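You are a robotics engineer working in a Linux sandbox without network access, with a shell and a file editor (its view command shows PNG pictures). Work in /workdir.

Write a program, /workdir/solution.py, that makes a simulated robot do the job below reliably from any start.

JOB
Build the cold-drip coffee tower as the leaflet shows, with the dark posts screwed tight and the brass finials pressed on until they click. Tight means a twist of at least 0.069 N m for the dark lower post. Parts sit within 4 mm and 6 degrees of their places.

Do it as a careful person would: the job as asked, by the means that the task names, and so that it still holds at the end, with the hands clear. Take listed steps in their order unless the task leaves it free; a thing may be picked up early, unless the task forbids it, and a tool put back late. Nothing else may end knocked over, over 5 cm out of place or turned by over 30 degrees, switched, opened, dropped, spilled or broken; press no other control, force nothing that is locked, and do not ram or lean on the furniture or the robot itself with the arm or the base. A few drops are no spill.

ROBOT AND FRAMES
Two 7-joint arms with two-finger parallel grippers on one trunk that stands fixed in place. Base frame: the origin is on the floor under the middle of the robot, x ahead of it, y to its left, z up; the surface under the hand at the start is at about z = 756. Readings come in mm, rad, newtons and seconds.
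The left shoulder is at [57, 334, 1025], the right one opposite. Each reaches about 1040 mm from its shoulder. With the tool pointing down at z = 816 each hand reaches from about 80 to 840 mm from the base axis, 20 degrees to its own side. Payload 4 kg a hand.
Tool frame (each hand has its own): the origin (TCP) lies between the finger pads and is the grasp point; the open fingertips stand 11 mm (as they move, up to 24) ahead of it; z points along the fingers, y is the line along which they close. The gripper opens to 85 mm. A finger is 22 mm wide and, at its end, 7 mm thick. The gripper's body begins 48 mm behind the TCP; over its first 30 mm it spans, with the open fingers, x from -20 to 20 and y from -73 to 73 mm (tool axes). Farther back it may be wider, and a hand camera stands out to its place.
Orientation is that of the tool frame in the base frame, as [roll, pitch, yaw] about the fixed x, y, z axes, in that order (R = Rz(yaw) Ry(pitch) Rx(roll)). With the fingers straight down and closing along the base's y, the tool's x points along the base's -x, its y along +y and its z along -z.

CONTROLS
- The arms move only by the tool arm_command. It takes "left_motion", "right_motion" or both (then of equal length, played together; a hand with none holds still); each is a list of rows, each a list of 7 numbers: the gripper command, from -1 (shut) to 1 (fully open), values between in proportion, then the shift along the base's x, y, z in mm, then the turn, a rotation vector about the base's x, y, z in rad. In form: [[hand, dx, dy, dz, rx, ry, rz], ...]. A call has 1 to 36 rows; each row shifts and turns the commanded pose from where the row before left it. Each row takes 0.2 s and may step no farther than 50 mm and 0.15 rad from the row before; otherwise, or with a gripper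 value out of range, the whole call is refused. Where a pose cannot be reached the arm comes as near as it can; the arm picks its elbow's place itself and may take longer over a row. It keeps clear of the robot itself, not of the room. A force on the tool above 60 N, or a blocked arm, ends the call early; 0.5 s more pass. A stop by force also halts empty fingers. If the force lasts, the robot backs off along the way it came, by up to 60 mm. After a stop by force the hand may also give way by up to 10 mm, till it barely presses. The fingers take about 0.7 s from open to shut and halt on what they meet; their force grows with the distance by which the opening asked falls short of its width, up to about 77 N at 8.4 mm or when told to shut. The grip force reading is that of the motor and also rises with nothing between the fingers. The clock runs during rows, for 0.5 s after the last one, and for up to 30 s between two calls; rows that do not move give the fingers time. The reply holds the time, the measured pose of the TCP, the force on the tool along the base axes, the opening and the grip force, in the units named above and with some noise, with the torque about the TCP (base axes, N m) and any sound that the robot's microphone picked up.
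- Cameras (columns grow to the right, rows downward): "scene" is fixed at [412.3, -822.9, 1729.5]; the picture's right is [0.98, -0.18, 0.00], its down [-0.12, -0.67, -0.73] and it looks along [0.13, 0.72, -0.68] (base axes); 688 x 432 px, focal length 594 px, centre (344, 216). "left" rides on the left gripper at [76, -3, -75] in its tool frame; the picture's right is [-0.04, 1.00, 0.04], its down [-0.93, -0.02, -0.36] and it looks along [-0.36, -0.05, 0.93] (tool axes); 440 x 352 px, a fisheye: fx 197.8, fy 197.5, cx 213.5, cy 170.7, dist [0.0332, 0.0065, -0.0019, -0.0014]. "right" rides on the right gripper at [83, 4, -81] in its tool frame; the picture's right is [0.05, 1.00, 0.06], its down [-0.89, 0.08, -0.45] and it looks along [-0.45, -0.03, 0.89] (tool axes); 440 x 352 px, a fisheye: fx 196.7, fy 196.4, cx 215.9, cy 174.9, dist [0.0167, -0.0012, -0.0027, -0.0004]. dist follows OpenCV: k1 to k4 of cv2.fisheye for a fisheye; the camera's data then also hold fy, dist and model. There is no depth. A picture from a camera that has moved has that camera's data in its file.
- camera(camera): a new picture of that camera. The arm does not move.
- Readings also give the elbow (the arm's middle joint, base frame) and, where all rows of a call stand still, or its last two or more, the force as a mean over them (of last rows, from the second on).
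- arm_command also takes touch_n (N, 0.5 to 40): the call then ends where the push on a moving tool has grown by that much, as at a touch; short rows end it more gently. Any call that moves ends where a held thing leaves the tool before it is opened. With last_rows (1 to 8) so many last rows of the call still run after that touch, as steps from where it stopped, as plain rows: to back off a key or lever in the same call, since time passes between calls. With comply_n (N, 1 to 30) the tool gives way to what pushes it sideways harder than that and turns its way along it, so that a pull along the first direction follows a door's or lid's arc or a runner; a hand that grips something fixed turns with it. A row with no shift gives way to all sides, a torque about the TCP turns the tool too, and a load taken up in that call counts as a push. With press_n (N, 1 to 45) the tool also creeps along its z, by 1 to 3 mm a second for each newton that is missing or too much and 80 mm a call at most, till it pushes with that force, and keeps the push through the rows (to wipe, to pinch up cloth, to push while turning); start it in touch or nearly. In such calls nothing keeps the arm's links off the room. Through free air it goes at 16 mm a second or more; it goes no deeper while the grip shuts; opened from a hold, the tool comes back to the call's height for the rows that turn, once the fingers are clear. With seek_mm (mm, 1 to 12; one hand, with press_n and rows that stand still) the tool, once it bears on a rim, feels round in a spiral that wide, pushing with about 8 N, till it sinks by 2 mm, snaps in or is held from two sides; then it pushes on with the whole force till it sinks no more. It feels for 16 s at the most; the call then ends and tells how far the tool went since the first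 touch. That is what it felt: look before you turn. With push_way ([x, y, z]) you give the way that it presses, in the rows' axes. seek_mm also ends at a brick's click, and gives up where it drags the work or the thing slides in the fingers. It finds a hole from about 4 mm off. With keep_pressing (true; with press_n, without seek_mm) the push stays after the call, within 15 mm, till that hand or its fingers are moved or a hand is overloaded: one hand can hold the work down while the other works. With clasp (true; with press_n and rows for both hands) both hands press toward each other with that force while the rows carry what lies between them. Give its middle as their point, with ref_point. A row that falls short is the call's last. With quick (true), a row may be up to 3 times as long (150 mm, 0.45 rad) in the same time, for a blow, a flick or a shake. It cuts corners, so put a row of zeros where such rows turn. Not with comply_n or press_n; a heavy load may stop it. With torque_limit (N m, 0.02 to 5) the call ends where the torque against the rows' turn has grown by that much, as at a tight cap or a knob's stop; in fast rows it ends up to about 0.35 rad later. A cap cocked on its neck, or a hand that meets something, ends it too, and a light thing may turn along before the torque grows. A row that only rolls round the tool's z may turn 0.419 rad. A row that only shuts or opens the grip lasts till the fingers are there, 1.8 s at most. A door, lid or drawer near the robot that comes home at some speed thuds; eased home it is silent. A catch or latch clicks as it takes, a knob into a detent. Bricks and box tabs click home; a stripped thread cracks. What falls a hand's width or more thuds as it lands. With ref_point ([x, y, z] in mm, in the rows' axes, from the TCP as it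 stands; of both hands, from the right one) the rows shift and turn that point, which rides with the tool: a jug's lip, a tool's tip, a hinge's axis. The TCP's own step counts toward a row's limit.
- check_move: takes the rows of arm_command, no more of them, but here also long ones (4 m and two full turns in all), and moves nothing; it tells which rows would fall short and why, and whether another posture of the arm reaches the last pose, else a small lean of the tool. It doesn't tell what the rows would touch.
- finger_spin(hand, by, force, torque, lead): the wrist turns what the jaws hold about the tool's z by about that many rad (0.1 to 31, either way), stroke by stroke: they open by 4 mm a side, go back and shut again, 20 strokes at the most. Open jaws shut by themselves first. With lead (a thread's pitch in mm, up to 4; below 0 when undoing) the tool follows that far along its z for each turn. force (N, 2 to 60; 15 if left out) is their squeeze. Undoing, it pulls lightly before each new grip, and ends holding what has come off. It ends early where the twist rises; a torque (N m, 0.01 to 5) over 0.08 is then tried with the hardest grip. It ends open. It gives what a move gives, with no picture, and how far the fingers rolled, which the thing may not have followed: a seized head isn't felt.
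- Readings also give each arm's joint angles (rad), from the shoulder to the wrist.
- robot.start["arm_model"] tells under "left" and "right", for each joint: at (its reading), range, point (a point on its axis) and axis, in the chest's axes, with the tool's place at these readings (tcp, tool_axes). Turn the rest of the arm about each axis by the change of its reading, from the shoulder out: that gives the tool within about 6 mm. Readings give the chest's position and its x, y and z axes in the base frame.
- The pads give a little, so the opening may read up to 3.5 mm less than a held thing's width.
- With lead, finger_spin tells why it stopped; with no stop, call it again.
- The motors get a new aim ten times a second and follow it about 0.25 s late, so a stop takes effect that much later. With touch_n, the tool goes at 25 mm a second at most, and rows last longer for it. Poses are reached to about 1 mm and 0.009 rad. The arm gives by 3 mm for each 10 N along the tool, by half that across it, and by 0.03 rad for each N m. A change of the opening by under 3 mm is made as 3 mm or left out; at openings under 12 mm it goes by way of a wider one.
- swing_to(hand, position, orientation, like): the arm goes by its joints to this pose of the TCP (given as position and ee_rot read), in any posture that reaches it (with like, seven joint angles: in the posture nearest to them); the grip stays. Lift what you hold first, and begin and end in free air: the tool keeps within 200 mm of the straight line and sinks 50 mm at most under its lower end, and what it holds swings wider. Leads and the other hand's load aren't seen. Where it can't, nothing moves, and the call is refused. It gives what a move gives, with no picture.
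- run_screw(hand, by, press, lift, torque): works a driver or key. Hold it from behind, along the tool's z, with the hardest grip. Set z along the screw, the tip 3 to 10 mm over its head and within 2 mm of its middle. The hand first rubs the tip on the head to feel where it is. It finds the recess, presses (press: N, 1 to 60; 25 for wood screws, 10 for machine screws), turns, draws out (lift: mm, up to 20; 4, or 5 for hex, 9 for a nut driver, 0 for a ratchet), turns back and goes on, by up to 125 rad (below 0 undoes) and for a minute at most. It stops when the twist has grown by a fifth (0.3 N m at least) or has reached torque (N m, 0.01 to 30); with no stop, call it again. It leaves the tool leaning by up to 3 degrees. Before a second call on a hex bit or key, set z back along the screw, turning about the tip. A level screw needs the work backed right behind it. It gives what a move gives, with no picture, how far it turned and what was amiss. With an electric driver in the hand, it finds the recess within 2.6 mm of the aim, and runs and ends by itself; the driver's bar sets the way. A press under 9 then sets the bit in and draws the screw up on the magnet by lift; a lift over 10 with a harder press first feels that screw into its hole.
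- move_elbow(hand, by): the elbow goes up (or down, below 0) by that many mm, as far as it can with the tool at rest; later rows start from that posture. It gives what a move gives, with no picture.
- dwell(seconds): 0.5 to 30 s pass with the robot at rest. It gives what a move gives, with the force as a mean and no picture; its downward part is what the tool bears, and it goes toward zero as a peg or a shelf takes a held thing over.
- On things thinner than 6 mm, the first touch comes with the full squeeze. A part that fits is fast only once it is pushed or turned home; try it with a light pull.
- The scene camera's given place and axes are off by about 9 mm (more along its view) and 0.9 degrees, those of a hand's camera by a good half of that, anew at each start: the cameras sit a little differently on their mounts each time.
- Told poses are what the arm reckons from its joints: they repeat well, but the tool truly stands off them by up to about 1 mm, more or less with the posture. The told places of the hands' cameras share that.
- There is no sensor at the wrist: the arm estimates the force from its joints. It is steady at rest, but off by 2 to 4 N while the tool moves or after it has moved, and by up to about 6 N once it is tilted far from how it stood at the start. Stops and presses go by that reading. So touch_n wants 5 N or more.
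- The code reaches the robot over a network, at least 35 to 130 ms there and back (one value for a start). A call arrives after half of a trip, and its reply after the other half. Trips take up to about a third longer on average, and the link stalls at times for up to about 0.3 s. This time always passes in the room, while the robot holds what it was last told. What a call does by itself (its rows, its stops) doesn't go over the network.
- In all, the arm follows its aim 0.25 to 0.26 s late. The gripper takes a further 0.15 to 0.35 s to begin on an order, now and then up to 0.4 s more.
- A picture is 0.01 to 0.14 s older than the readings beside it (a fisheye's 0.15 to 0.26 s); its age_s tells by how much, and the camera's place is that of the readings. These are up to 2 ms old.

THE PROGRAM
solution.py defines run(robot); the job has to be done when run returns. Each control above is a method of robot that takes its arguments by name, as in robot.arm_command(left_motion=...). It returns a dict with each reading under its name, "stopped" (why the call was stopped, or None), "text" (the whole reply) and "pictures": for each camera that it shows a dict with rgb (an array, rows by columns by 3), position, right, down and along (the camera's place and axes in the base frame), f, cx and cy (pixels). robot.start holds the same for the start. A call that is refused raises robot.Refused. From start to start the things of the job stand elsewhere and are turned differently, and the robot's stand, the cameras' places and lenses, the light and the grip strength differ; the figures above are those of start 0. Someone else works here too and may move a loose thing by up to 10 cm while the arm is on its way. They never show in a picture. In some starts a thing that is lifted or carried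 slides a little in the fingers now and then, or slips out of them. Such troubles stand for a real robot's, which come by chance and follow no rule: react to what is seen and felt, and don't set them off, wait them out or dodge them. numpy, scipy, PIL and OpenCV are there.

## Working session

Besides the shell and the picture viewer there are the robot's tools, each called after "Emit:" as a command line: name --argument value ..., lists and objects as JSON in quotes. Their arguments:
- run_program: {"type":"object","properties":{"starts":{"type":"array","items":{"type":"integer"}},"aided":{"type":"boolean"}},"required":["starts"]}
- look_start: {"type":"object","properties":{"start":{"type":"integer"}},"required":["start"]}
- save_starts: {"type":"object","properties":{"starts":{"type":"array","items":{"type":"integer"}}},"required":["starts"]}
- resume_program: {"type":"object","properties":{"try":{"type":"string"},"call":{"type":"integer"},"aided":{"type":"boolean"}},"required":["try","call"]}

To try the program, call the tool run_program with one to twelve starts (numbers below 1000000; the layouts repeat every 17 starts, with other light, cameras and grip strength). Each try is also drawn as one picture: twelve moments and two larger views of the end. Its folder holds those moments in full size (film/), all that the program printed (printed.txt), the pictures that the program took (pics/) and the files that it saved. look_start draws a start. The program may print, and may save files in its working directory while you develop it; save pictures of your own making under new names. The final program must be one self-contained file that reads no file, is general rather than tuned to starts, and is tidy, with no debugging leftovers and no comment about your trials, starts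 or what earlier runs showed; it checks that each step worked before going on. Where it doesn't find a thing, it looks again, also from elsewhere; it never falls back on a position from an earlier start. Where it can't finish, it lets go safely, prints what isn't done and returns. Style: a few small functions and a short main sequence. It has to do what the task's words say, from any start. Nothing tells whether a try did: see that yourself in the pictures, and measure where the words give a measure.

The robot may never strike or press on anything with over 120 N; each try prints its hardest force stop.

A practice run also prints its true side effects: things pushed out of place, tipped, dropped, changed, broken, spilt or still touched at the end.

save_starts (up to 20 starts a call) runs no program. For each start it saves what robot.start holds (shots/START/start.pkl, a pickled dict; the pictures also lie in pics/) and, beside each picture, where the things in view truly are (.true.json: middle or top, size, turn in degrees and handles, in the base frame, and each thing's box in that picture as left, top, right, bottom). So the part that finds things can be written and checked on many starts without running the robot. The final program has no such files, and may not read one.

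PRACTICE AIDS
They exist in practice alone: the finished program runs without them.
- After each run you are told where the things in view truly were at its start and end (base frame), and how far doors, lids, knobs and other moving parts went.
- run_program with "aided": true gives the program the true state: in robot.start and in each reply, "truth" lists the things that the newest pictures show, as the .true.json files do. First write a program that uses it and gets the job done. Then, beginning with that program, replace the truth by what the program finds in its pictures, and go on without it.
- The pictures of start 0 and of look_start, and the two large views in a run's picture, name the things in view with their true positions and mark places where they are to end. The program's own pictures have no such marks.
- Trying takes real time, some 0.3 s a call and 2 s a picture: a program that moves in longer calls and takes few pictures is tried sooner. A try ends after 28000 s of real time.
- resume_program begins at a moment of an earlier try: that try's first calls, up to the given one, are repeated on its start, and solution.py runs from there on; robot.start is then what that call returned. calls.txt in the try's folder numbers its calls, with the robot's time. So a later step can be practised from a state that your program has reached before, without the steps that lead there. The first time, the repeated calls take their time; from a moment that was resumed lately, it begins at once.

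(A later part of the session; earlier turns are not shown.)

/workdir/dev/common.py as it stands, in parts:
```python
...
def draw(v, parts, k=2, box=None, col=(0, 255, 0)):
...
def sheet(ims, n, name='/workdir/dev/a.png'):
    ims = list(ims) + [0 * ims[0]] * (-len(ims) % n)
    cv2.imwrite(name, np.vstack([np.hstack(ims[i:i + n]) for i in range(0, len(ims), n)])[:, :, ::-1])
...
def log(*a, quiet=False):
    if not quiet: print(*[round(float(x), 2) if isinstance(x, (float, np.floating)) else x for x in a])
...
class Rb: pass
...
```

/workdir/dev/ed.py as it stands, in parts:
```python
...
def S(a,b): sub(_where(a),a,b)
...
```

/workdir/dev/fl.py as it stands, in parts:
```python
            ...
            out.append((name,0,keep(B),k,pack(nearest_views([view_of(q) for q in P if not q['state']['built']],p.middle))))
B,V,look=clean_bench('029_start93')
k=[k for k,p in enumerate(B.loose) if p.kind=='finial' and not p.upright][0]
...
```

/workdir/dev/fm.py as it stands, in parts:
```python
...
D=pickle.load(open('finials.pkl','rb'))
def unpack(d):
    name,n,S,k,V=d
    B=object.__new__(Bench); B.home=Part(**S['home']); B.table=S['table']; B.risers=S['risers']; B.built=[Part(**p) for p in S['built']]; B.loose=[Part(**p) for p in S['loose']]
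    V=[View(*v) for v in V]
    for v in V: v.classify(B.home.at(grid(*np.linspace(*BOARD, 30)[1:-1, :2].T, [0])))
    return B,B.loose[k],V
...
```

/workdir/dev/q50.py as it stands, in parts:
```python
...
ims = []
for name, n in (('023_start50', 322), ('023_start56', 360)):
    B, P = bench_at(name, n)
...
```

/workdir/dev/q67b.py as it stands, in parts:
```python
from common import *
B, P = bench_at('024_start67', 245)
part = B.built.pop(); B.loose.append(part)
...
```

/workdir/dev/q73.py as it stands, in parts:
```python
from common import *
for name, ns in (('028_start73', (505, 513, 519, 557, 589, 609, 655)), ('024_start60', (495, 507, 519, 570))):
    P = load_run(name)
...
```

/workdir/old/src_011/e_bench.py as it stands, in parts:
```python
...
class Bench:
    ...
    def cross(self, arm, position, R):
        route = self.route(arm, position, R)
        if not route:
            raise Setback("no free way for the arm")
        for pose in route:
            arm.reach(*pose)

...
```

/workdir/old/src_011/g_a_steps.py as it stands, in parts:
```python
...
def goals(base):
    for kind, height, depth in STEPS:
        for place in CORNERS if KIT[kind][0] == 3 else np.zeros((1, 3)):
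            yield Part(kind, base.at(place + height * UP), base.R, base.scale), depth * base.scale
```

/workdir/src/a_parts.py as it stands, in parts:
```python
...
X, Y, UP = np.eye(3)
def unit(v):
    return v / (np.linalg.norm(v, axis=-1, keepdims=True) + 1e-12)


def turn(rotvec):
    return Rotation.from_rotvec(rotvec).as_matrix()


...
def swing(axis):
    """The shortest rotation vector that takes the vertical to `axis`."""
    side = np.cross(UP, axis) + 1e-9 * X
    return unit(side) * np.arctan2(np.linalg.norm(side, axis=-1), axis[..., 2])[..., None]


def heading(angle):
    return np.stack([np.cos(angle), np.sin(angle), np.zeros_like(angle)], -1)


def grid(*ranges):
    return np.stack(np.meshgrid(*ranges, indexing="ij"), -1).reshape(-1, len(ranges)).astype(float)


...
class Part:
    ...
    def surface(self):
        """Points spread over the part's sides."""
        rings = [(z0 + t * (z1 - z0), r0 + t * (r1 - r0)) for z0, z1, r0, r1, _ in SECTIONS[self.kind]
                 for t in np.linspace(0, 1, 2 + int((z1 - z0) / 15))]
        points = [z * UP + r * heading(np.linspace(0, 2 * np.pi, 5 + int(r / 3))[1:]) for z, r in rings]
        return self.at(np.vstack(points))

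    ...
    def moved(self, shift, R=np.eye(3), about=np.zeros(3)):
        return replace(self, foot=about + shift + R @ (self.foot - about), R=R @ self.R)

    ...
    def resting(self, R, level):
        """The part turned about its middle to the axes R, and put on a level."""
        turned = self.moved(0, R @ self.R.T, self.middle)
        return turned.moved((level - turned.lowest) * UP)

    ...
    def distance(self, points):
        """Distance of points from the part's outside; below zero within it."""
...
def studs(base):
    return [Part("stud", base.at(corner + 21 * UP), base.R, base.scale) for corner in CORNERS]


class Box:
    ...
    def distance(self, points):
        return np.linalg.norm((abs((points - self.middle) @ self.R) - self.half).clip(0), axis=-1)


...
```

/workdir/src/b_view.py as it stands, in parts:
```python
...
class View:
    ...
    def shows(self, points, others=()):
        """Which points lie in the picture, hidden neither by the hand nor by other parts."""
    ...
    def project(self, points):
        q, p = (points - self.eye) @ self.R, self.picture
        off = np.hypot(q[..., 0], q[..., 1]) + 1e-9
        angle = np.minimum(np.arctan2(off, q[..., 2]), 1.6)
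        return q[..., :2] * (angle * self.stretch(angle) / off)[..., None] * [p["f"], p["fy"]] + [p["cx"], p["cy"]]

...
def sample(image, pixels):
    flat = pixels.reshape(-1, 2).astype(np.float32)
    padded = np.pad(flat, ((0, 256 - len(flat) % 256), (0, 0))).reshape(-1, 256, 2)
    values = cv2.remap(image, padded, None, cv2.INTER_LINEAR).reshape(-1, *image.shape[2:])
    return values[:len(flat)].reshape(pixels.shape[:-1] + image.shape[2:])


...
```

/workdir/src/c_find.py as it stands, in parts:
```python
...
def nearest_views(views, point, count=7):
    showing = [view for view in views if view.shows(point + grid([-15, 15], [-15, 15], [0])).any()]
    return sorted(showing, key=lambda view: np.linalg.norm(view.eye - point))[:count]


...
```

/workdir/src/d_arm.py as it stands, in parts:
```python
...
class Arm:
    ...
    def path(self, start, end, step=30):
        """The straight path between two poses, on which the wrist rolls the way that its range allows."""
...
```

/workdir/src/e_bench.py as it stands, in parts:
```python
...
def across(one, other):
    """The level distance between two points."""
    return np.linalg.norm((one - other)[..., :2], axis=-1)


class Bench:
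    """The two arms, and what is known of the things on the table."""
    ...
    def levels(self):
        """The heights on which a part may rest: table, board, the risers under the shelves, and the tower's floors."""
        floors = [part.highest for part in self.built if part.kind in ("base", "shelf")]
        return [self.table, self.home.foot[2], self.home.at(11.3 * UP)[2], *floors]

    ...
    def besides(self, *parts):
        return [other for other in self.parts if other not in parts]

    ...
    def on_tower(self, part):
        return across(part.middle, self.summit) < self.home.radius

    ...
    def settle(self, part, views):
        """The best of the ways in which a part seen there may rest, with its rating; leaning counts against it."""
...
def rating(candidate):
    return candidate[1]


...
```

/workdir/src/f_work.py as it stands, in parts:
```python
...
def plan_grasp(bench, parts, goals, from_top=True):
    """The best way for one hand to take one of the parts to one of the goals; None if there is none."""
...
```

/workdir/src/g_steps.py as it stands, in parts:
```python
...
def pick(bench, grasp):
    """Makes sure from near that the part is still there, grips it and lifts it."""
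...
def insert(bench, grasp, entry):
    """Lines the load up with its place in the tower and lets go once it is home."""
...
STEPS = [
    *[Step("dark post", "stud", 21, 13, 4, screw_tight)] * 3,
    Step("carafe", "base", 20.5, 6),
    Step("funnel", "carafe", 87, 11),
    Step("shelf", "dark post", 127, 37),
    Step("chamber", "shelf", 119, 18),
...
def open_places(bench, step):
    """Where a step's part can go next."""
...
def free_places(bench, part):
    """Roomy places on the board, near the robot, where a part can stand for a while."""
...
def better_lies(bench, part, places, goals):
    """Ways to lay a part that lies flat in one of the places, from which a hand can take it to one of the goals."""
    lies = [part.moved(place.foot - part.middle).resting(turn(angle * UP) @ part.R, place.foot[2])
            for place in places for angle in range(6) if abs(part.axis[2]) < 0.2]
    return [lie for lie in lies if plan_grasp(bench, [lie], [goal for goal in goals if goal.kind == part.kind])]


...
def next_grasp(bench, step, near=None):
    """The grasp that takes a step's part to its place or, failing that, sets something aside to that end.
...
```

```bash
cd /workdir/dev; cat > fn.py <<'E'
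import pickle,numpy as np
R=pickle.load(open('fm.pkl','rb'))
def c(x,f=0.4):
    v=[b for a,b,_ in x[4] if a>f]; return np.mean(v) if v else np.nan
def t(a): return np.degrees(np.arccos(np.clip(a[2],-1,1)))
n=0; ups=[]
for name,k,mid,axis,out in R:
    best={}
    for x in out:
        if x[0] not in best or x[3]>best[x[0]][3]: best[x[0]]=x
    s=f"{name[1:3]}_{name.split('start')[1]:>2} {k:3d} t{t(axis):3.0f} "+' | '.join(f"{g[:5]} {x[3]:.2f} t{t(x[2]):3.0f} h{c(x):.1f}" for g,x in best.items())
    if t(axis)>3 or '029' in name: print(s)
    elif 'up' in best: ups.append((max(np.nan_to_num(c(x)) for x in out),best['up'][3]-max(x[3] for x in out if x[0] in('down','dome')),s))
print(len(ups)); print(np.percentile([u[0] for u in ups],[50,90,97,100]).round(2),np.percentile([u[1] for u in ups],[0,3,10,50]).round(2))
for u in sorted(ups)[-4:]+sorted(ups,key=lambda u:u[1])[:4]: print(round(u[0],2),u[2])
E
python fn.py
```

```text
20_ 7  50 t 90 up 0.43 t  0 hnan | flat 0.63 t 90 hnan | lean 0.66 t 91 hnan | down 0.37 t180 h0.1 | dome 0.54 t121 h0.0 | domef 0.65 t 99 hnan
21_25 478 t 90 up 0.46 t  0 hnan | flat 0.61 t 90 hnan | lean 0.63 t 64 hnan | down 0.34 t180 h0.1 | dome 0.57 t121 h-0.1 | domef 0.62 t 94 hnan
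21_25   0 t 90 up 0.50 t  0 hnan | flat 0.59 t 90 h0.3 | lean 0.60 t 83 h0.2 | down 0.37 t180 h0.0 | dome 0.43 t121 hnan | domef 0.62 t 91 h0.3
21_29 541 t 90 up 0.42 t  0 hnan | flat 0.65 t 90 hnan | lean 0.66 t 92 hnan | down 0.34 t180 h-0.0 | dome 0.55 t121 h-0.2 | domef 0.66 t 92 hnan
21_33  60 t 90 up 0.44 t  0 hnan | flat 0.63 t 90 hnan | lean 0.65 t 85 hnan | down 0.29 t180 h-0.0 | dome 0.51 t121 h-0.1 | domef 0.64 t 96 h0.5
21_33 104 t 90 up 0.46 t  0 hnan | flat 0.58 t 90 hnan | lean 0.64 t101 h0.3 | down 0.25 t180 h0.1 | dome 0.53 t121 h-0.2 | domef 0.64 t102 h0.3
21_33 149 t 90 up 0.45 t  0 hnan | flat 0.59 t 90 hnan | lean 0.61 t100 h0.2 | down 0.28 t180 h0.1 | dome 0.56 t121 h-0.2 | domef 0.63 t103 h0.2
21_33 326 t 90 up 0.51 t  0 hnan | flat 0.59 t 90 hnan | lean 0.61 t 85 hnan | down 0.24 t180 h0.0 | dome 0.48 t121 h-0.1 | domef 0.60 t102 h0.5
21_33 375 t 90 up 0.51 t  0 hnan | flat 0.62 t 90 h-0.1 | lean 0.63 t 62 hnan | down 0.23 t180 h-0.0 | dome 0.53 t121 h0.1 | domef 0.60 t107 h0.2
21_33 425 t 90 up 0.46 t  0 hnan | flat 0.62 t 90 hnan | lean 0.62 t 92 hnan | down 0.30 t180 h0.0 | dome 0.52 t121 h-0.1 | domef 0.57 t113 h-0.0
21_33   0 t 90 up 0.56 t  0 hnan | flat 0.59 t 90 h0.2 | lean 0.63 t 65 hnan | down 0.37 t180 h0.0 | dome 0.49 t121 h0.0 | domef 0.59 t102 h0.3
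23_42  61 t 90 up 0.49 t  0 hnan | flat 0.57 t 90 hnan | lean 0.58 t 90 hnan | down 0.32 t180 h0.0 | dome 0.50 t121 h-0.1 | domef 0.59 t 91 h0.2
23_42 484 t 90 up 0.44 t  0 hnan | flat 0.56 t 90 hnan | lean 0.58 t 91 hnan | down 0.32 t180 h-0.1 | dome 0.47 t121 h-0.4 | domef 0.57 t 96 hnan
23_42   0 t 90 up 0.50 t  0 hnan | flat 0.56 t 90 hnan | lean 0.60 t 73 hnan | down 0.47 t180 h-0.1 | dome 0.50 t121 hnan | domef 0.55 t104 h0.2
23_50  60 t 90 up 0.51 t  0 hnan | flat 0.60 t 90 hnan | lean 0.66 t102 h0.7 | down 0.20 t180 h-0.0 | dome 0.52 t121 h-0.1 | domef 0.66 t103 h0.7
23_50  66 t 90 up 0.44 t  0 hnan | flat 0.59 t 90 h0.2 | lean 0.61 t 89 h0.0 | down 0.34 t180 h-0.0 | dome 0.47 t121 h0.0 | domef 0.62 t 96 h0.4
23_50 110 t 90 up 0.47 t  0 hnan | flat 0.60 t 90 hnan | lean 0.68 t101 hnan | down 0.25 t180 h0.0 | dome 0.53 t121 h-0.1 | domef 0.68 t102 hnan
23_50 153 t 90 up 0.48 t  0 hnan | flat 0.57 t 90 hnan | lean 0.68 t105 h0.4 | down 0.26 t180 h0.0 | dome 0.55 t121 h-0.2 | domef 0.68 t105 h0.4
23_50 343 t 90 up 0.49 t  0 hnan | flat 0.59 t 90 hnan | lean 0.58 t 86 hnan | down 0.36 t180 h-0.1 | dome 0.49 t121 h0.1 | domef 0.54 t104 h0.3
23_50 371 t 90 up 0.41 t  0 hnan | flat 0.60 t 90 h-0.2 | lean 0.59 t 86 h-0.3 | down 0.32 t180 h0.1 | dome 0.46 t121 hnan | domef 0.61 t 89 h-0.2
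23_50 452 t 90 up 0.46 t  0 hnan | flat 0.60 t 90 hnan | lean 0.57 t 82 hnan | down 0.37 t180 h-0.1 | dome 0.50 t121 h0.1 | domef 0.57 t103 h0.4
23_50 464 t 90 up 0.44 t  0 hnan | flat 0.56 t 90 h-0.3 | lean 0.56 t 85 h-0.4 | down 0.26 t180 h0.1 | dome 0.48 t121 h-0.0 | domef 0.57 t 87 h-0.5
23_50 478 t 90 up 0.38 t  0 hnan | flat 0.58 t 90 h-0.3 | lean 0.57 t 88 h-0.3 | down 0.31 t180 h0.1 | dome 0.49 t121 hnan | domef 0.60 t 99 h0.3
23_50 483 t 90 up 0.42 t  0 hnan | flat 0.58 t 90 h-0.1 | lean 0.58 t 90 h-0.1 | down 0.33 t180 h0.1 | dome 0.50 t121 hnan | domef 0.60 t 98 hnan
23_50 489 t 90 up 0.48 t  0 hnan | flat 0.61 t 90 hnan | lean 0.59 t 62 hnan | down 0.39 t180 h-0.1 | dome 0.52 t121 h0.1 | domef 0.56 t108 h0.2
23_50 588 t 90 up 0.47 t  0 hnan | flat 0.61 t 90 hnan | lean 0.59 t 87 hnan | down 0.27 t180 h0.0 | dome 0.50 t121 h0.1 | domef 0.58 t103 h0.4
23_50 600 t 90 up 0.42 t  0 hnan | flat 0.59 t 90 h-0.2 | lean 0.61 t 96 hnan | down 0.33 t180 h0.1 | dome 0.51 t121 hnan | domef 0.59 t 98 hnan
23_50 614 t 90 up 0.43 t  0 hnan | flat 0.59 t 90 h-0.1 | lean 0.58 t 86 h-0.3 | down 0.32 t180 h0.1 | dome 0.51 t121 hnan | domef 0.60 t 94 h0.1
23_50 620 t 90 up 0.40 t  0 hnan | flat 0.60 t 90 h-0.0 | lean 0.59 t 89 h-0.1 | down 0.33 t180 h0.1 | dome 0.48 t121 hnan | domef 0.63 t 99 hnan
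23_50 626 t 90 up 0.47 t  0 hnan | flat 0.60 t 90 hnan | lean 0.58 t 82 hnan | down 0.32 t180 h-0.0 | dome 0.51 t121 h0.1 | domef 0.52 t104 h0.4
23_50 725 t 90 up 0.46 t  0 hnan | flat 0.63 t 90 hnan | lean 0.61 t 87 hnan | down 0.29 t180 h-0.0 | dome 0.51 t121 h0.1 | domef 0.57 t105 h0.5
23_50 737 t 90 up 0.40 t  0 hnan | flat 0.59 t 90 h-0.2 | lean 0.61 t 93 h-0.1 | down 0.32 t180 h0.1 | dome 0.50 t121 hnan | domef 0.61 t101 h0.2
23_50 751 t 90 up 0.40 t  0 hnan | flat 0.58 t 90 hnan | lean 0.57 t 87 h-0.2 | down 0.33 t180 h0.1 | dome 0.51 t121 hnan | domef 0.60 t101 h0.2
23_50 757 t 90 up 0.41 t  0 hnan | flat 0.60 t 90 hnan | lean 0.60 t 87 hnan | down 0.33 t180 h0.1 | dome 0.49 t121 hnan | domef 0.61 t 90 hnan
23_50 763 t 90 up 0.45 t  0 hnan | flat 0.59 t 90 hnan | lean 0.58 t 83 hnan | down 0.34 t180 h-0.0 | dome 0.50 t121 h0.1 | domef 0.53 t104 h0.4
23_50   0 t 90 up 0.56 t  0 hnan | flat 0.57 t 90 h0.1 | lean 0.60 t104 h0.4 | down 0.38 t180 h0.0 | dome 0.49 t121 hnan | domef 0.60 t106 h0.4
24_59  61 t 90 up 0.37 t  0 hnan | flat 0.59 t 90 h0.7 | lean 0.63 t 85 hnan | down 0.33 t180 h-0.1 | dome 0.47 t121 h-0.2 | domef 0.60 t 97 h0.4
24_59 243 t 90 up 0.44 t  0 hnan | flat 0.61 t 90 hnan | lean 0.65 t 87 hnan | down 0.31 t180 h-0.1 | dome 0.50 t121 h-0.2 | domef 0.62 t 95 h0.5
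24_59 493 t 90 up 0.44 t  0 hnan | flat 0.58 t 90 hnan | lean 0.65 t 69 hnan | down 0.37 t180 h-0.1 | dome 0.51 t121 h-0.1 | domef 0.61 t103 hnan
24_59   0 t 90 up 0.50 t  0 hnan | flat 0.62 t 90 h0.3 | lean 0.65 t 95 h0.3 | down 0.40 t180 h-0.0 | dome 0.49 t121 h-0.0 | domef 0.65 t 95 h0.3
24_60 688 t 90 up 0.38 t  0 hnan | flat 0.36 t 90 hnan | lean 0.39 t 58 hnan | down 0.74 t180 hnan | dome 0.32 t121 hnan | domef 0.74 t178 hnan
24_67  61 t 90 up 0.42 t  0 hnan | flat 0.48 t 90 hnan | lean 0.54 t 39 hnan | down 0.25 t180 h-0.1 | dome 0.48 t121 h-0.1 | domef 0.52 t111 h0.3
24_67  67 t 90 up 0.42 t  0 hnan | flat 0.53 t 90 hnan | lean 0.59 t 75 hnan | down 0.27 t180 h0.0 | dome 0.49 t121 h-0.1 | domef 0.55 t104 h0.3
24_67 113 t 90 up 0.49 t  0 hnan | flat 0.48 t 90 hnan | lean 0.55 t 43 hnan | down 0.23 t180 h0.0 | dome 0.46 t121 h-0.2 | domef 0.58 t108 hnan
24_67   0 t 90 up 0.44 t  0 hnan | flat 0.50 t 90 h0.3 | lean 0.58 t 63 hnan | down 0.38 t180 h0.1 | dome 0.43 t121 h-0.1 | domef 0.52 t102 h0.4
28_73 583 t 90 flat 0.23 t 90 hnan
28_73 583 t 26 up 0.34 t  0 hnan | flat 0.29 t 90 hnan | lean 0.39 t 11 hnan | down 0.16 t180 h0.1 | dome 0.29 t121 h0.0 | domef 0.30 t126 h-0.1
28_73 615 t 12 domef 0.31 t118 h-0.3
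28_73 633 t  5 
28_73 667 t 90 up 0.34 t  0 hnan | flat 0.36 t 90 hnan | lean 0.47 t 44 hnan | down 0.72 t180 hnan | dome 0.35 t121 h-0.0 | domef 0.37 t 74 hnan
28_76  61 t 90 up 0.46 t  0 hnan | flat 0.57 t 90 h0.4 | lean 0.63 t 80 hnan | down 0.29 t180 h-0.0 | dome 0.46 t121 h-0.1 | domef 0.63 t103 h0.4
28_76 494 t 90 up 0.45 t  0 hnan | flat 0.60 t 90 hnan | lean 0.67 t 69 hnan | down 0.39 t180 h-0.1 | dome 0.53 t121 h-0.1 | domef 0.62 t 98 hnan
28_76   0 t 90 up 0.50 t  0 hnan | flat 0.58 t 90 h0.2 | lean 0.61 t 89 h0.2 | down 0.38 t180 h-0.0 | dome 0.46 t121 hnan | domef 0.62 t 94 h0.2
29_93   0 t 53 up 0.47 t  0 hnan | flat 0.58 t 90 hnan | lean 0.71 t 58 hnan | down 0.43 t180 h-0.0 | dome 0.62 t121 h0.6 | domef 0.64 t117 h0.5
29_93  62 t 53 up 0.46 t  0 hnan | flat 0.53 t 90 h-0.4 | lean 0.67 t 60 hnan | down 0.41 t180 h-0.0 | dome 0.41 t121 hnan | domef 0.62 t110 h0.5
29_93 631 t  0 up 0.51 t  0 hnan | flat 0.54 t 90 hnan | lean 0.53 t176 h0.5 | down 0.53 t180 h0.4 | dome 0.50 t121 hnan | domef 0.53 t178 h0.5
29_93 637 t  0 up 0.41 t  0 hnan | flat 0.37 t 90 hnan | lean 0.70 t177 h1.3 | down 0.66 t180 h1.3 | dome 0.35 t121 h0.0 | domef 0.70 t178 h1.3
29_93 643 t  0 up 0.29 t  0 hnan | flat 0.40 t 90 hnan | lean 0.71 t178 h1.3 | down 0.67 t180 h1.3 | dome 0.38 t121 h0.0 | domef 0.72 t178 h1.3
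29_93 686 t  0 up 0.34 t  0 hnan | flat 0.33 t 90 hnan | lean 0.73 t179 h1.2 | down 0.67 t180 h1.3 | dome 0.34 t121 h0.0 | domef 0.73 t179 h1.2
29_93 692 t  0 up 0.33 t  0 hnan | flat 0.35 t 90 hnan | lean 0.69 t177 h1.2 | down 0.63 t180 h1.2 | dome 0.30 t121 h0.0 | domef 0.69 t177 h1.2
98
[0.3  0.4  0.44 0.54] [0.05 0.12 0.16 0.19]
0.43 22_37 133 t  0 up 0.73 t  0 hnan | flat 0.48 t 90 hnan | lean 0.75 t  3 hnan | down 0.55 t180 h0.1 | dome 0.42 t121 hnan | domef 0.55 t178 h0.1
0.46 21_26 286 t  0 up 0.71 t  0 hnan | flat 0.48 t 90 hnan | lean 0.72 t  3 hnan | down 0.52 t180 h0.1 | dome 0.43 t121 h0.1 | domef 0.54 t176 h0.1
0.46 22_45 122 t  0 up 0.73 t  0 hnan | flat 0.51 t 90 hnan | lean 0.75 t  3 hnan | down 0.54 t180 h-0.2 | dome 0.44 t121 hnan | domef 0.57 t176 h-0.2
0.54 24_66 432 t  0 up 0.74 t  0 hnan | flat 0.42 t 90 hnan | lean 0.75 t  1 hnan | down 0.54 t180 h-0.0 | dome 0.39 t121 h0.3 | domef 0.55 t175 h-0.0
0.35 23_44   0 t  0 up 0.49 t  0 hnan | flat 0.47 t 90 hnan | lean 0.50 t 30 hnan | down 0.38 t180 h0.1 | dome 0.43 t121 hnan | domef 0.46 t155 h-0.2
0.34 24_69 145 t  0 up 0.72 t  0 hnan | flat 0.41 t 90 hnan | lean 0.73 t  4 hnan | down 0.61 t180 h-0.2 | dome 0.41 t121 h0.1 | domef 0.63 t176 h-0.1
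0.2 21_30 108 t  0 up 0.64 t  0 hnan | flat 0.45 t 90 hnan | lean 0.71 t  4 hnan | down 0.52 t180 h0.1 | dome 0.43 t121 hnan | domef 0.52 t177 h0.1
0.29 28_74 149 t  0 up 0.71 t  0 hnan | flat 0.48 t 90 hnan | lean 0.75 t  2 hnan | down 0.59 t180 h0.2 | dome 0.43 t121 h0.0 | domef 0.58 t178 h0.1
```

```bash
cd /workdir/dev; cat > fo.py <<'E'
from fm import *
R=pickle.load(open('fm.pkl','rb'))
want=[('020_start7',50),('021_start33',60),('023_start42',61),('023_start50',489),('024_start67',61),('028_start76',494),('029_start93',62),('029_start93',631),('024_start60',688),('028_start73',667),('024_start66',432),('021_start26',286),('024_start67',113),('024_start59',493)]
ims=[]
for w in want:
    i=[k for k,d in enumerate(D) if d[:2]==w][-1]; B,p,V=unpack(D[i])
    for v in V[:3]:
        im=draw(v,[],7,(p.middle,105)); cv2.putText(im,f'{w[0][1:3]}_{w[0][9:]} {w[1]} f{unit(p.foot-v.eye)@p.axis:.2f}',(2,12),0,0.42,(255,255,0),1); ims.append(im)
sheet(ims,6)
E
OMP_NUM_THREADS=1 python fo.py
```

```text
(no output)
```

View /workdir/dev/a.png

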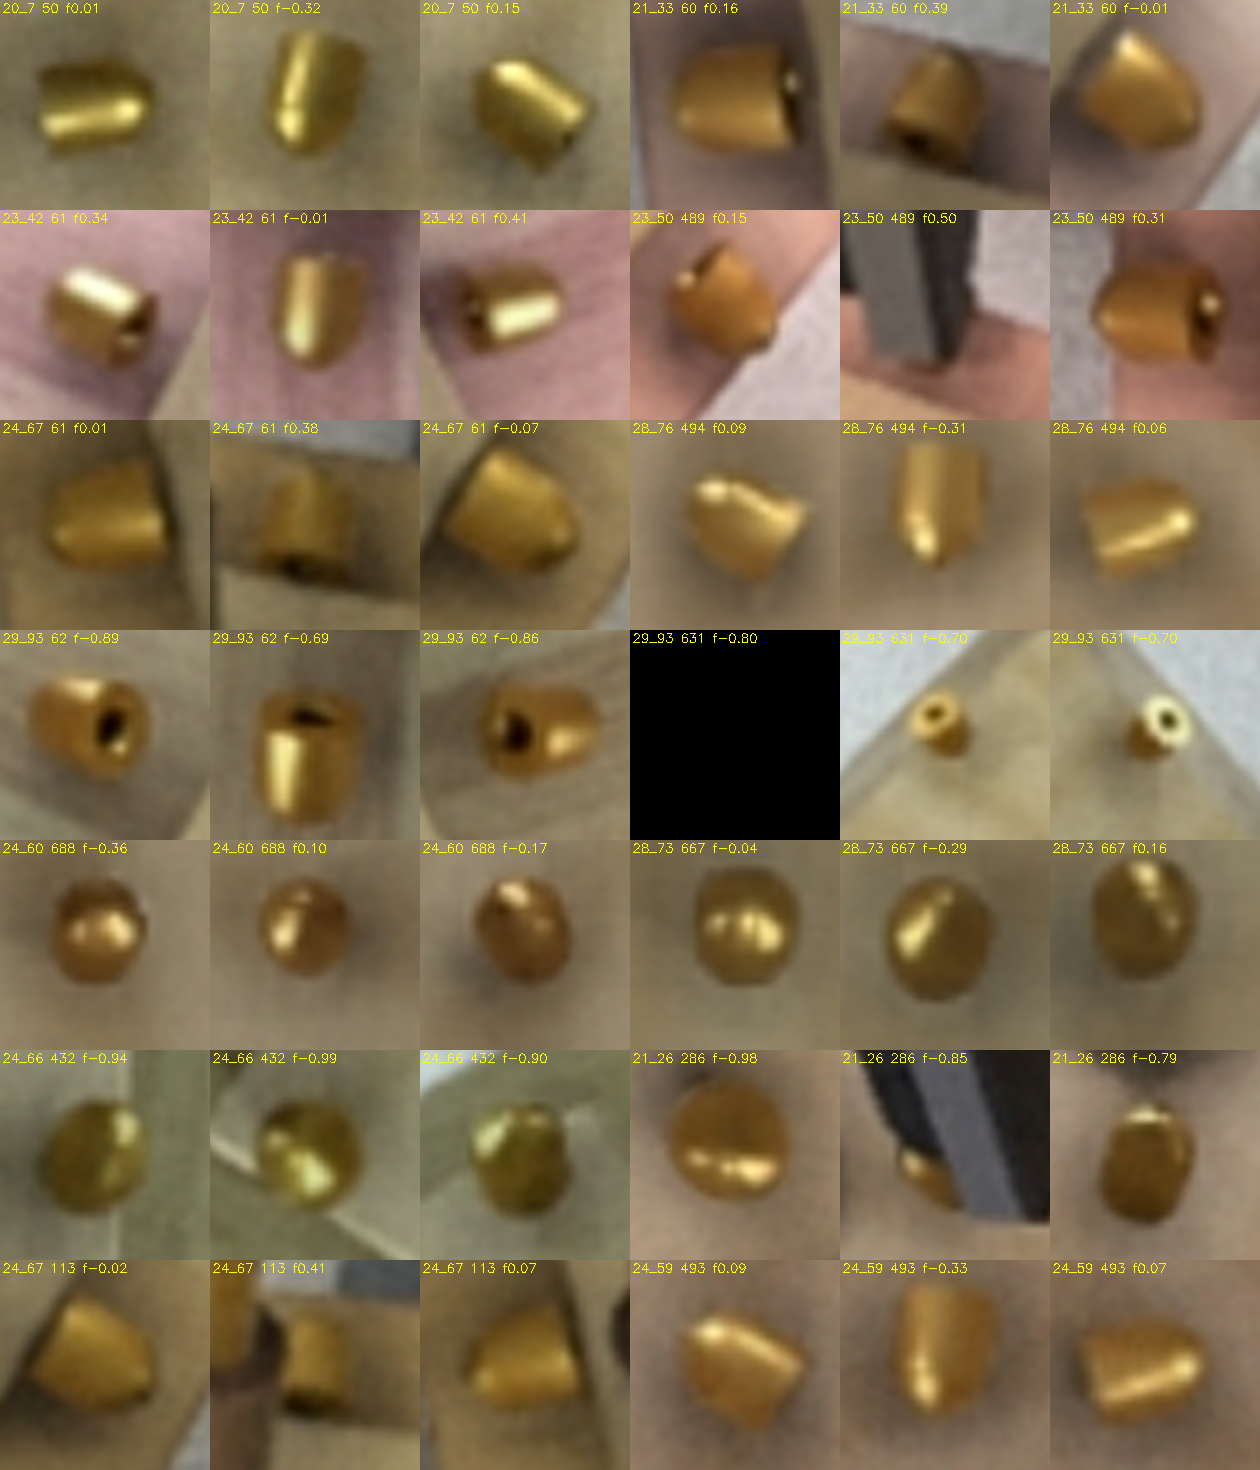

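```bash
cd /workdir/dev; cat > fp.py <<'E'
from fm import *
R=pickle.load(open('fm.pkl','rb'))
def blob(finial,views,others):
    out=[]
    for view in views:
        sight=unit(finial.foot-view.eye); facing=sight@finial.axis
        side=unit(np.cross(sight,finial.axis)); along=np.cross(side,sight)
        pts=finial.foot+np.outer([-1.5,0,1.5],along)[:,None]+6.8*np.array([0*side,side,-side,along])
        if facing>0.1 and view.shows(pts[1],others).all():
            L=np.log(sample(view.smooth,view.project(pts)).mean(-1))
            out.append((facing,(L[:,1:].min(1)-L[:,0]).max(),np.linalg.norm(finial.foot-view.eye)))
    return out
O=[]
for d,r in zip(D,R):
    B,p,V=unpack(d)
    O.append(r[:4]+([x[:4]+(blob(Part('finial',x[1]-x[2]*p.height/2,turn(swing(x[2])),p.scale),V,B.besides(p)),) for x in r[4]],))
pickle.dump(O,open('fp.pkl','wb'))
E
OMP_NUM_THREADS=1 python fp.py; cat > fq.py <<'E'
import pickle,numpy as np
R=pickle.load(open('fp.pkl','rb'))
def truth(r):
    if '029' in r[0]: return np.array([.92,-.16,-.35]) if r[1]<100 else np.array([0,0,-1.])
    if r[0] in('028_start73','024_start60') and r[3][2]<.999: return None
    return r[3]
T=[];F=[]
for r in R:
    a=truth(r)
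    if a is None or not r[4]: continue
    top=max(x[3] for x in r[4])
    for x in r[4]:
        if x[3]>top-0.12:
            for b in x[4]: (T if x[2]@a>0.93 else F if x[2]@a<0.3 else []).append(b)
T=np.array(T);F=np.array(F)
for lo,hi in((.1,.2),(.2,.3),(.3,.4),(.4,.55),(.55,.8),(.8,1.01)):
  for far in (0,1):
    print(lo,'far' if far else 'near',*[(len(v),np.percentile(v,[2,10,50,90,98]).round(2)) if len(v) else '-' for A in(T,F) for v in [A[(A[:,0]>lo)&(A[:,0]<hi)&((A[:,2]>340)==far),1]]])
E
python fq.py
```

```text
0.1 near (110, array([-0.35, -0.17,  0.09,  0.24,  0.27])) (2, array([-0.1 , -0.09, -0.06, -0.03, -0.03]))
0.1 far (3, array([-0.09, -0.07,  0.  ,  0.06,  0.07])) (12, array([-0.61, -0.4 , -0.16,  0.24,  0.28]))
0.2 near (96, array([-0.34, -0.14,  0.03,  0.29,  0.62])) (13, array([-0.3 , -0.25, -0.19,  0.01,  0.06]))
0.2 far (13, array([-0.04,  0.04,  0.12,  0.24,  0.24])) (17, array([-0.67, -0.67, -0.34, -0.19,  0.17]))
0.3 near (78, array([-0.08, -0.02,  0.14,  0.42,  0.67])) (18, array([-0.64, -0.62, -0.16,  0.02,  0.16]))
0.3 far (18, array([-0.02, -0.01,  0.17,  0.3 ,  0.32])) (14, array([-0.53, -0.44, -0.14,  0.1 ,  0.15]))
0.4 near (74, array([-0.15,  0.  ,  0.21,  0.43,  0.63])) -
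0.4 far (51, array([-0.06, -0.01,  0.19,  0.48,  0.52])) (15, array([-0.51, -0.43, -0.22,  0.14,  0.24]))
0.55 near (51, array([0.03, 0.23, 0.41, 0.97, 1.  ])) (6, array([-0.47, -0.45, -0.39, -0.12, -0.  ]))
0.55 far (72, array([-0.21, -0.15,  0.19,  0.57,  0.81])) (25, array([-0.58, -0.48, -0.26,  0.  ,  0.03]))
0.8 near (72, array([0.79, 0.79, 1.2 , 1.65, 1.72])) (22, array([-0.57, -0.56, -0.05,  0.06,  0.07]))
0.8 far (17, array([-0.15, -0.1 ,  0.42,  0.82,  0.94])) (20, array([-0.47, -0.4 , -0.18,  0.23,  0.41]))
```

```bash
cd /workdir/dev; cat > fr.py <<'E'
import pickle,numpy as np,itertools
R=pickle.load(open('fp.pkl','rb'))
def truth(r):
    if '029' in r[0]: return np.array([.92,-.16,-.35]) if r[1]<100 else np.array([0,0,-1.])
    if r[0] in('028_start73','024_start60') and r[3][2]<.999: return None
    return r[3]
def ev(x,off): 
    return np.clip(sum(f*(b-off) for f,b,d in x[4] if f>0.25),-0.5,0.5)
def go(w,off,pd,tags,show=False):
    M=[];G=[]
    for r in R:
        a=truth(r)
        def sc(x):
            pen={'up':0,'flat':.02,'down':.02}.get(x[0],.14 if x[2][2]>-0.1 else pd)
            return x[3]-pen+w*ev(x,off)
        c=[x for x in r[4] if x[0] in tags]
        if not c: continue
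        if a is None: G.append(round(max(map(sc,c)),2)); continue
        good=max([sc(x) for x in c if x[2]@a>0.92],default=0); bad=max([sc(x) for x in c if x[2]@a<0.8],default=0)
        M.append((round(good-bad,2),round(good,2),r[0][1:3]+'_'+r[0][9:],r[1],round(a[2],1)))
    M.sort(); print(w,off,pd,len(tags),[float(m[0]) for m in M[:12]],'ghosts',list(map(float,G)))
    if show:
        for m in M[:8]+[m for m in M if m[2]=='29_93']: print('   ',*m)
A=('up','flat','lean'); B=A+('domefree',)
go(0,0,.14,A)
for w,off,pd in itertools.product((.2,.4),(0,.1),(.14,.08)): go(w,off,pd,B)
go(.3,.05,.08,A,1);go(.3,.05,.08,B,1); go(.3,.05,.14,B,1)
for r in R:
    if truth(r) is None: print(r[0],r[1],r[2].round(),[(x[0],x[1].round(),round(x[3],2)) for x in r[4] if x[3]>.5])
E
python fr.py
```

```text
0 0 0.14 3 [-0.13, -0.08, -0.03, -0.02, -0.02, -0.01, 0.01, 0.03, 0.04, 0.04, 0.05, 0.06] ghosts [0.38, 0.21, 0.34, 0.34]
0.2 0 0.14 4 [-0.06, -0.03, 0.03, 0.04, 0.05, 0.06, 0.06, 0.06, 0.07, 0.07, 0.08, 0.09] ghosts [0.6, 0.21, 0.34, 0.07, 0.34]
0.2 0 0.08 4 [-0.01, 0.0, 0.04, 0.06, 0.06, 0.06, 0.07, 0.07, 0.08, 0.09, 0.09, 0.09] ghosts [0.66, 0.21, 0.34, 0.13, 0.34]
0.2 0.1 0.14 4 [-0.08, -0.03, 0.01, 0.03, 0.03, 0.04, 0.04, 0.05, 0.06, 0.06, 0.07, 0.07] ghosts [0.6, 0.21, 0.34, 0.07, 0.34]
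0.2 0.1 0.08 4 [-0.02, -0.02, 0.01, 0.03, 0.04, 0.04, 0.06, 0.06, 0.07, 0.07, 0.08, 0.08] ghosts [0.66, 0.21, 0.34, 0.13, 0.34]
0.4 0 0.14 4 [-0.03, 0.02, 0.04, 0.06, 0.08, 0.08, 0.1, 0.1, 0.1, 0.11, 0.11, 0.11] ghosts [0.6, 0.21, 0.34, -0.03, 0.34]
0.4 0 0.08 4 [-0.03, 0.04, 0.06, 0.08, 0.08, 0.08, 0.1, 0.1, 0.1, 0.11, 0.11, 0.11] ghosts [0.66, 0.21, 0.34, 0.03, 0.34]
0.4 0.1 0.14 4 [-0.04, -0.03, 0.04, 0.04, 0.05, 0.05, 0.06, 0.06, 0.08, 0.08, 0.08, 0.09] ghosts [0.6, 0.21, 0.34, -0.03, 0.34]
0.4 0.1 0.08 4 [-0.03, 0.02, 0.04, 0.04, 0.05, 0.06, 0.06, 0.08, 0.08, 0.08, 0.08, 0.09] ghosts [0.66, 0.21, 0.34, 0.03, 0.34]
0.3 0.05 0.08 3 [-0.03, 0.02, 0.04, 0.06, 0.06, 0.06, 0.07, 0.08, 0.08, 0.09, 0.09, 0.1] ghosts [0.38, 0.21, 0.34, 0.34]
    -0.03 0.46 24_67 113 0.0
    0.02 0.55 29_93 631 -1.0
    0.04 0.49 23_44 0 1.0
    0.06 0.56 23_50 751 0.0
    0.06 0.6 23_42 0 0.0
    0.06 0.62 21_33 0 0.0
    0.07 0.56 23_42 61 0.0
    0.08 0.5 24_67 61 -0.0
    0.02 0.55 29_93 631 -1.0
    0.13 0.7 29_93 0 -0.4
    0.16 0.69 29_93 62 -0.4
    0.36 0.77 29_93 637 -1.0
    0.4 0.78 29_93 643 -1.0
    0.43 0.76 29_93 692 -1.0
    0.45 0.8 29_93 686 -1.0
0.3 0.05 0.08 4 [-0.03, 0.02, 0.04, 0.06, 0.06, 0.07, 0.08, 0.08, 0.08, 0.09, 0.09, 0.1] ghosts [0.66, 0.21, 0.34, 0.08, 0.34]
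    -0.03 0.46 24_67 113 0.0
    0.02 0.55 29_93 631 -1.0
    0.04 0.49 23_44 0 1.0
    0.06 0.56 23_50 751 0.0
    0.06 0.6 23_42 0 0.0
    0.07 0.56 23_42 61 0.0
    0.08 0.5 24_67 61 -0.0
    0.08 0.57 23_50 614 0.0
    0.02 0.55 29_93 631 -1.0
    0.14 0.71 29_93 0 -0.4
    0.16 0.69 29_93 62 -0.4
    0.36 0.77 29_93 637 -1.0
    0.4 0.79 29_93 643 -1.0
    0.43 0.76 29_93 692 -1.0
    0.45 0.8 29_93 686 -1.0
0.3 0.05 0.14 4 [-0.04, -0.03, 0.04, 0.06, 0.06, 0.06, 0.07, 0.08, 0.08, 0.08, 0.09, 0.09] ghosts [0.6, 0.21, 0.34, 0.02, 0.34]
    -0.04 0.49 29_93 631 -1.0
    -0.03 0.46 24_67 113 0.0
    0.04 0.49 23_44 0 1.0
    0.06 0.56 23_50 751 0.0
    0.06 0.6 23_42 0 0.0
    0.06 0.62 21_33 0 0.0
    0.07 0.56 23_42 61 0.0
    0.08 0.5 24_67 61 -0.0
    -0.04 0.49 29_93 631 -1.0
    0.08 0.65 29_93 0 -0.4
    0.1 0.63 29_93 62 -0.4
    0.3 0.71 29_93 637 -1.0
    0.34 0.73 29_93 643 -1.0
    0.37 0.7 29_93 692 -1.0
    0.39 0.74 29_93 686 -1.0
024_start60 688 [ 728. -111.  767.] [('down', array([ 727., -112.,  769.]), np.float64(0.74)), ('domefree', array([ 727., -112.,  772.]), np.float64(0.74))]
028_start73 583 [ 534. -202.  759.] []
028_start73 583 [ 536. -203.  778.] []
028_start73 615 [ 573. -307.  799.] []
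028_start73 633 [ 577. -309.  797.] []
028_start73 667 [ 530. -203.  759.] [('down', array([ 533., -203.,  761.]), np.float64(0.72))]
```

```bash
cd /workdir/dev; cat > fs.py <<'E'
from fm import *
R=pickle.load(open('fm.pkl','rb'))
for d,r in zip(D,R):
    if d[:2] in (('024_start60',688),('028_start73',667)):
        B,p,V=unpack(d); print(d[:2],p.middle,p.axis,np.round(B.levels),[(o.kind,o.middle,o.axis) for o in B.besides(p) if across(o.middle,p.middle)<40])
        for x in r[4]:
            if x[3]>.6 and not p.upright:
                q=Part('finial',x[1]-x[2]*p.height/2,turn(swing(x[2])),p.scale)
                print(x[0],q.middle,q.axis,q.lowest,min(o.distance(.7*q.surface()+.3*q.middle).min() for o in B.besides(p)))
E
OMP_NUM_THREADS=1 python fs.py
```

```text
('024_start60', 688) [ 728.48 -111.19  767.18] [-0.74 -0.68  0.  ] [ 758.  769.  780.  790.  907. 1026.] [('finial', array([ 728.43, -112.22,  791.9 ]), array([0., 0., 1.]))]
down [ 726.95 -112.31  769.31] [-0. -0. -1.] 757.5788351528824 2.6214979480156715
domefree [ 726.76 -112.2   771.58] [-0.03  0.02 -1.  ] 759.817408429539 0.13350952124475912
('028_start73', 667) [ 530.46 -203.36  758.62] [ 0.98 -0.19  0.  ] [ 749.  760.  772.  782.  903. 1026.] [('finial', array([ 532.99, -203.54,  784.29]), array([-0., -0.,  1.]))]
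down [ 533.12 -203.46  760.83] [-0. -0. -1.] 748.6982236795692 2.8312778431363292
```

```bash
cd /workdir; cat dev/ed.py; python - <<'E'
import sys; sys.path.insert(0,'/workdir/dev')
from ed import *
S('"finial": (3, 1.9)}','"finial": (3, np.pi)}')
S('''def leaflet_box(points):''','''def hole_shows(finial, views, others):
    """How much darker a finial's foot is in its middle than round about, in the views that face it."""
    total = 0
    for view in nearest_views(views, finial.middle):
        sight = unit(finial.foot - view.eye)
        side = unit(np.cross(sight, finial.axis))
        along = np.cross(side, sight)
        points = finial.foot + np.outer([-1.5, 0, 1.5], along)[:, None] + 6.8 * np.array([0 * side, side, -side, along])
        if sight @ finial.axis > 0.25 and view.shows(points[1], others).all():
            light = np.log(sample(view.smooth, view.project(points)).mean(-1) + 1)
            total += sight @ finial.axis * (light[:, 1:].min(1) - light[:, 0]).max()
    return np.clip(total, -0.5, 0.5)


def leaflet_box(points):''')
S('leaning = [part.axis, -part.axis, *unit','leaning = [part.axis, -part.axis, -UP, *unit')
S('''                break
        return max(finds, key=rating)
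''','''                break
        if part.kind == "finial":  # its outline hardly tells one end from the other
            return max(finds, key=lambda find: rating(find) + 0.4 * hole_shows(find[0], views, self.besides(part)))
        return max(finds, key=rating)
''')
S('ways = grid(range(-90, 91, 15), [8, 12.5, 22]','ways = grid(range(-150, 151, 15), [8, 12.5, 22]')
S('''    """Ways to lay a part that lies flat in one of the places, from which a hand can take it to one of the goals."""
    lies = [part.moved(place.foot - part.middle).resting(turn(angle * UP) @ part.R, place.foot[2])
            for place in places for angle in range(6) if abs(part.axis[2]) < 0.2]
''','''    """Ways to lay a fallen part flat in one of the places, from which a hand can take it to one of the goals."""
    flat = part.R if part.axis[2] > -0.2 else turn(swing(X))
    lies = [part.moved(place.foot - part.middle).resting(turn(angle * UP) @ flat, place.foot[2])
            for place in places for angle in range(6) if part.axis[2] < 0.2]
''')
S('''    grasp = plan_grasp(bench, [part], places)
    if grasp or part.kind != "finial":
        return grasp or plan_grasp(bench, [part], better_lies(bench, part, places[:1], goals + places))
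''','''    grasp = (plan_grasp(bench, [part], places)
             or plan_grasp(bench, [part], better_lies(bench, part, places[:1], goals + places)))
    if grasp or part.kind != "finial":
        return grasp
''')
E
cd dev; cat > ft.py <<'E'
from fm import *
def truth(d,p):
    if '029' in d[0]: return np.array([.92,-.16,-.35]) if d[1]<100 else -UP
    if d[0] in('028_start73','024_start60') and not p.upright: return None
    return p.axis
def one(i):
    B,p,V=unpack(D[i]); a=truth(D[i],p); s,q=B.settle(p,V)
    return D[i][0][1:3]+'_'+D[i][0][9:],D[i][1],-1 if a is None else int(np.degrees(np.arccos(np.clip(s.axis@unit(a),-1,1)))),int(np.degrees(np.arccos(np.clip(s.axis[2],-1,1)))),round(float(q),2)
if __name__=='__main__':
    with mp.Pool(2) as p: R=p.map(one,range(len(D)),4)
    print(len(R),[r for r in R if r[2]>8 or r[2]<0 or r[4]<0.47 or r[0]=='29_93'])
E
time OMP_NUM_THREADS=1 timeout 570 python ft.py
```

```text
def sub(f,a,b):
    f='/workdir/src/'+f if '/' not in f else f
    s=open(f).read(); assert s.count(a)==1,(f,a,s.count(a)); open(f,'w').write(s.replace(a,b))
def between(f,a,b,new):
    f='/workdir/src/'+f
    s=open(f).read(); i=s.index(a); j=s.index(b,i) if b else len(s); open(f,'w').write(s[:i]+new+s[j:])
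import glob as _g, os as _o
def _where(a):
    f=[f for f in _g.glob('/workdir/src/*.py') if a in open(f).read()]; assert len(f)==1,(a,f); return _o.path.basename(f[0])
def S(a,b): sub(_where(a),a,b)
def B(a,b,new): between(_where(a),a,b,new)
158 [('23_50', 60, 11, 101, 0.52), ('23_50', 153, 15, 104, 0.54), ('24_60', 688, -1, 177, 0.6), ('24_67', 61, 4, 89, 0.46), ('24_67', 113, 89, 0, 0.49), ('28_73', 583, -1, 90, 0.21), ('28_73', 583, -1, 0, 0.34), ('28_73', 615, -1, 90, 0.0), ('28_73', 633, -1, 89, 0.0), ('28_73', 667, -1, 0, 0.34), ('29_93', 0, 6, 116, 0.49), ('29_93', 62, 2, 112, 0.47), ('29_93', 631, 4, 175, 0.39), ('29_93', 637, 2, 177, 0.56), ('29_93', 643, 2, 177, 0.57), ('29_93', 686, 1, 178, 0.59), ('29_93', 692, 2, 177, 0.55)]
real	1m34.897s
user	3m0.995s
sys	0m1.460s
```

```bash
cd /workdir/dev; cat > q93b.py <<'E'
from common import *
def bench93(n):
    S=pickle.load(open('/workdir/dev/b93.pkl','rb')); r=Rb(); r.start=pickle.load(open('/workdir/shots/93/start.pkl','rb')); B=Bench(r)
    B.home=Part(**S['home']); B.table=S['table']; B.loose=[Part(**d) for d in S['loose']]; B.built=[B.home,*studs(B.home)]
    B.risers=[p.foot for p in B.loose if p.kind=='shelf']
    for a in B.arms: a.camera_error=S['E'][a.side]
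    for f in S['fixed']: b=object.__new__(Part if 'kind' in f else Box); b.__dict__=f; B.fixed.append(b)
    for st in STEPS[:n]:
        g=min(open_places(B,st),key=lambda p:p.foot[0]); B.built.append(g.moved(-st.proud*UP)); B.loose.remove([p for p in B.loose if p.kind==st.kind and (p.upright or p.kind!='finial')][0])
    return B
if __name__=='__main__':
  for n in (0,14):
    for xy,level in (((797,-425),0),((524,-461),1),((700,100),1)):
      for tilt,az in ((112,-0.17),(112,2),(112,4),(130,1),(178,0)):
        B=bench93(n); f=[p for p in B.loose if p.kind=='finial' and not p.upright][0]; B.loose.remove(f)
        t=np.radians(tilt); p=Part('finial',np.r_[xy,0.],np.eye(3),f.scale).resting(turn(swing(np.sin(t)*heading(np.float64(az))+np.cos(t)*UP)),B.levels[level]); B.loose.append(p)
        t0=time.time()
        try: g=next_grasp(B,STEPS[14]) if n else plan_grasp(B,[p],free_places(B,p))
        except Setback as s: g=None
        d=lambda v:int(np.degrees(np.arccos(np.clip(v,-1,1))))
        print(n,xy,tilt,az,g and (g.arm.side,'part',d(g.part.axis[2]),'goal',d(g.goal.axis[2]),'tower' if B.on_tower(g.goal) else '','tool',d(-g.pick[1][2,2]),d(-g.put[1][2,2]),round(float(g.cost),1)),f'{time.time()-t0:.0f}s',flush=True)
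E
OMP_NUM_THREADS=1 timeout 570 python q93b.py
```

```text
0 (797, -425) 112 -0.17 None 1s
0 (797, -425) 112 2 None 1s
0 (797, -425) 112 4 None 1s
0 (797, -425) 130 1 None 1s
0 (797, -425) 178 0 None 1s
0 (524, -461) 112 -0.17 None 1s
0 (524, -461) 112 2 None 1s
0 (524, -461) 112 4 None 1s
0 (524, -461) 130 1 None 1s
0 (524, -461) 178 0 None 1s
0 (700, 100) 112 -0.17 None 1s
0 (700, 100) 112 2 None 1s
0 (700, 100) 112 4 None 1s
0 (700, 100) 130 1 None 1s
0 (700, 100) 178 0 None 1s
14 (797, -425) 112 -0.17 ('right', 'part', 0, 'goal', 0, '', 'tool', 45, 45, 4.0) 19s
14 (797, -425) 112 2 ('right', 'part', 112, 'goal', 89, '', 'tool', 22, 0, 3.9) 19s
14 (797, -425) 112 4 ('right', 'part', 111, 'goal', 89, '', 'tool', 24, 0, 3.7) 19s
14 (797, -425) 130 1 ('right', 'part', 0, 'goal', 0, '', 'tool', 45, 45, 4.0) 19s
14 (797, -425) 178 0 ('right', 'part', 0, 'goal', 0, '', 'tool', 45, 45, 4.0) 19s
14 (524, -461) 112 -0.17 ('right', 'part', 111, 'goal', 89, '', 'tool', 22, 0, 3.0) 19s
14 (524, -461) 112 2 ('right', 'part', 112, 'goal', 89, '', 'tool', 22, 0, 2.8) 18s
14 (524, -461) 112 4 ('right', 'part', 111, 'goal', 89, '', 'tool', 22, 0, 2.8) 18s
14 (524, -461) 130 1 ('right', 'part', 130, 'goal', 89, '', 'tool', 25, 15, 3.2) 18s
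14 (524, -461) 178 0 ('right', 'part', 0, 'goal', 0, '', 'tool', 0, 0, 2.6) 18s
14 (700, 100) 112 -0.17 ('left', 'part', 0, 'goal', 0, '', 'tool', 45, 45, 3.8) 18s
14 (700, 100) 112 2 ('left', 'part', 112, 'goal', 89, '', 'tool', 22, 0, 2.8) 17s
14 (700, 100) 112 4 ('left', 'part', 111, 'goal', 89, '', 'tool', 24, 0, 3.1) 17s
14 (700, 100) 130 1 ('left', 'part', 130, 'goal', 89, '', 'tool', 29, 15, 3.5) 18s
14 (700, 100) 178 0 ('right', 'part', 0, 'goal', 0, '', 'tool', 45, 45, 3.7) 17s
```

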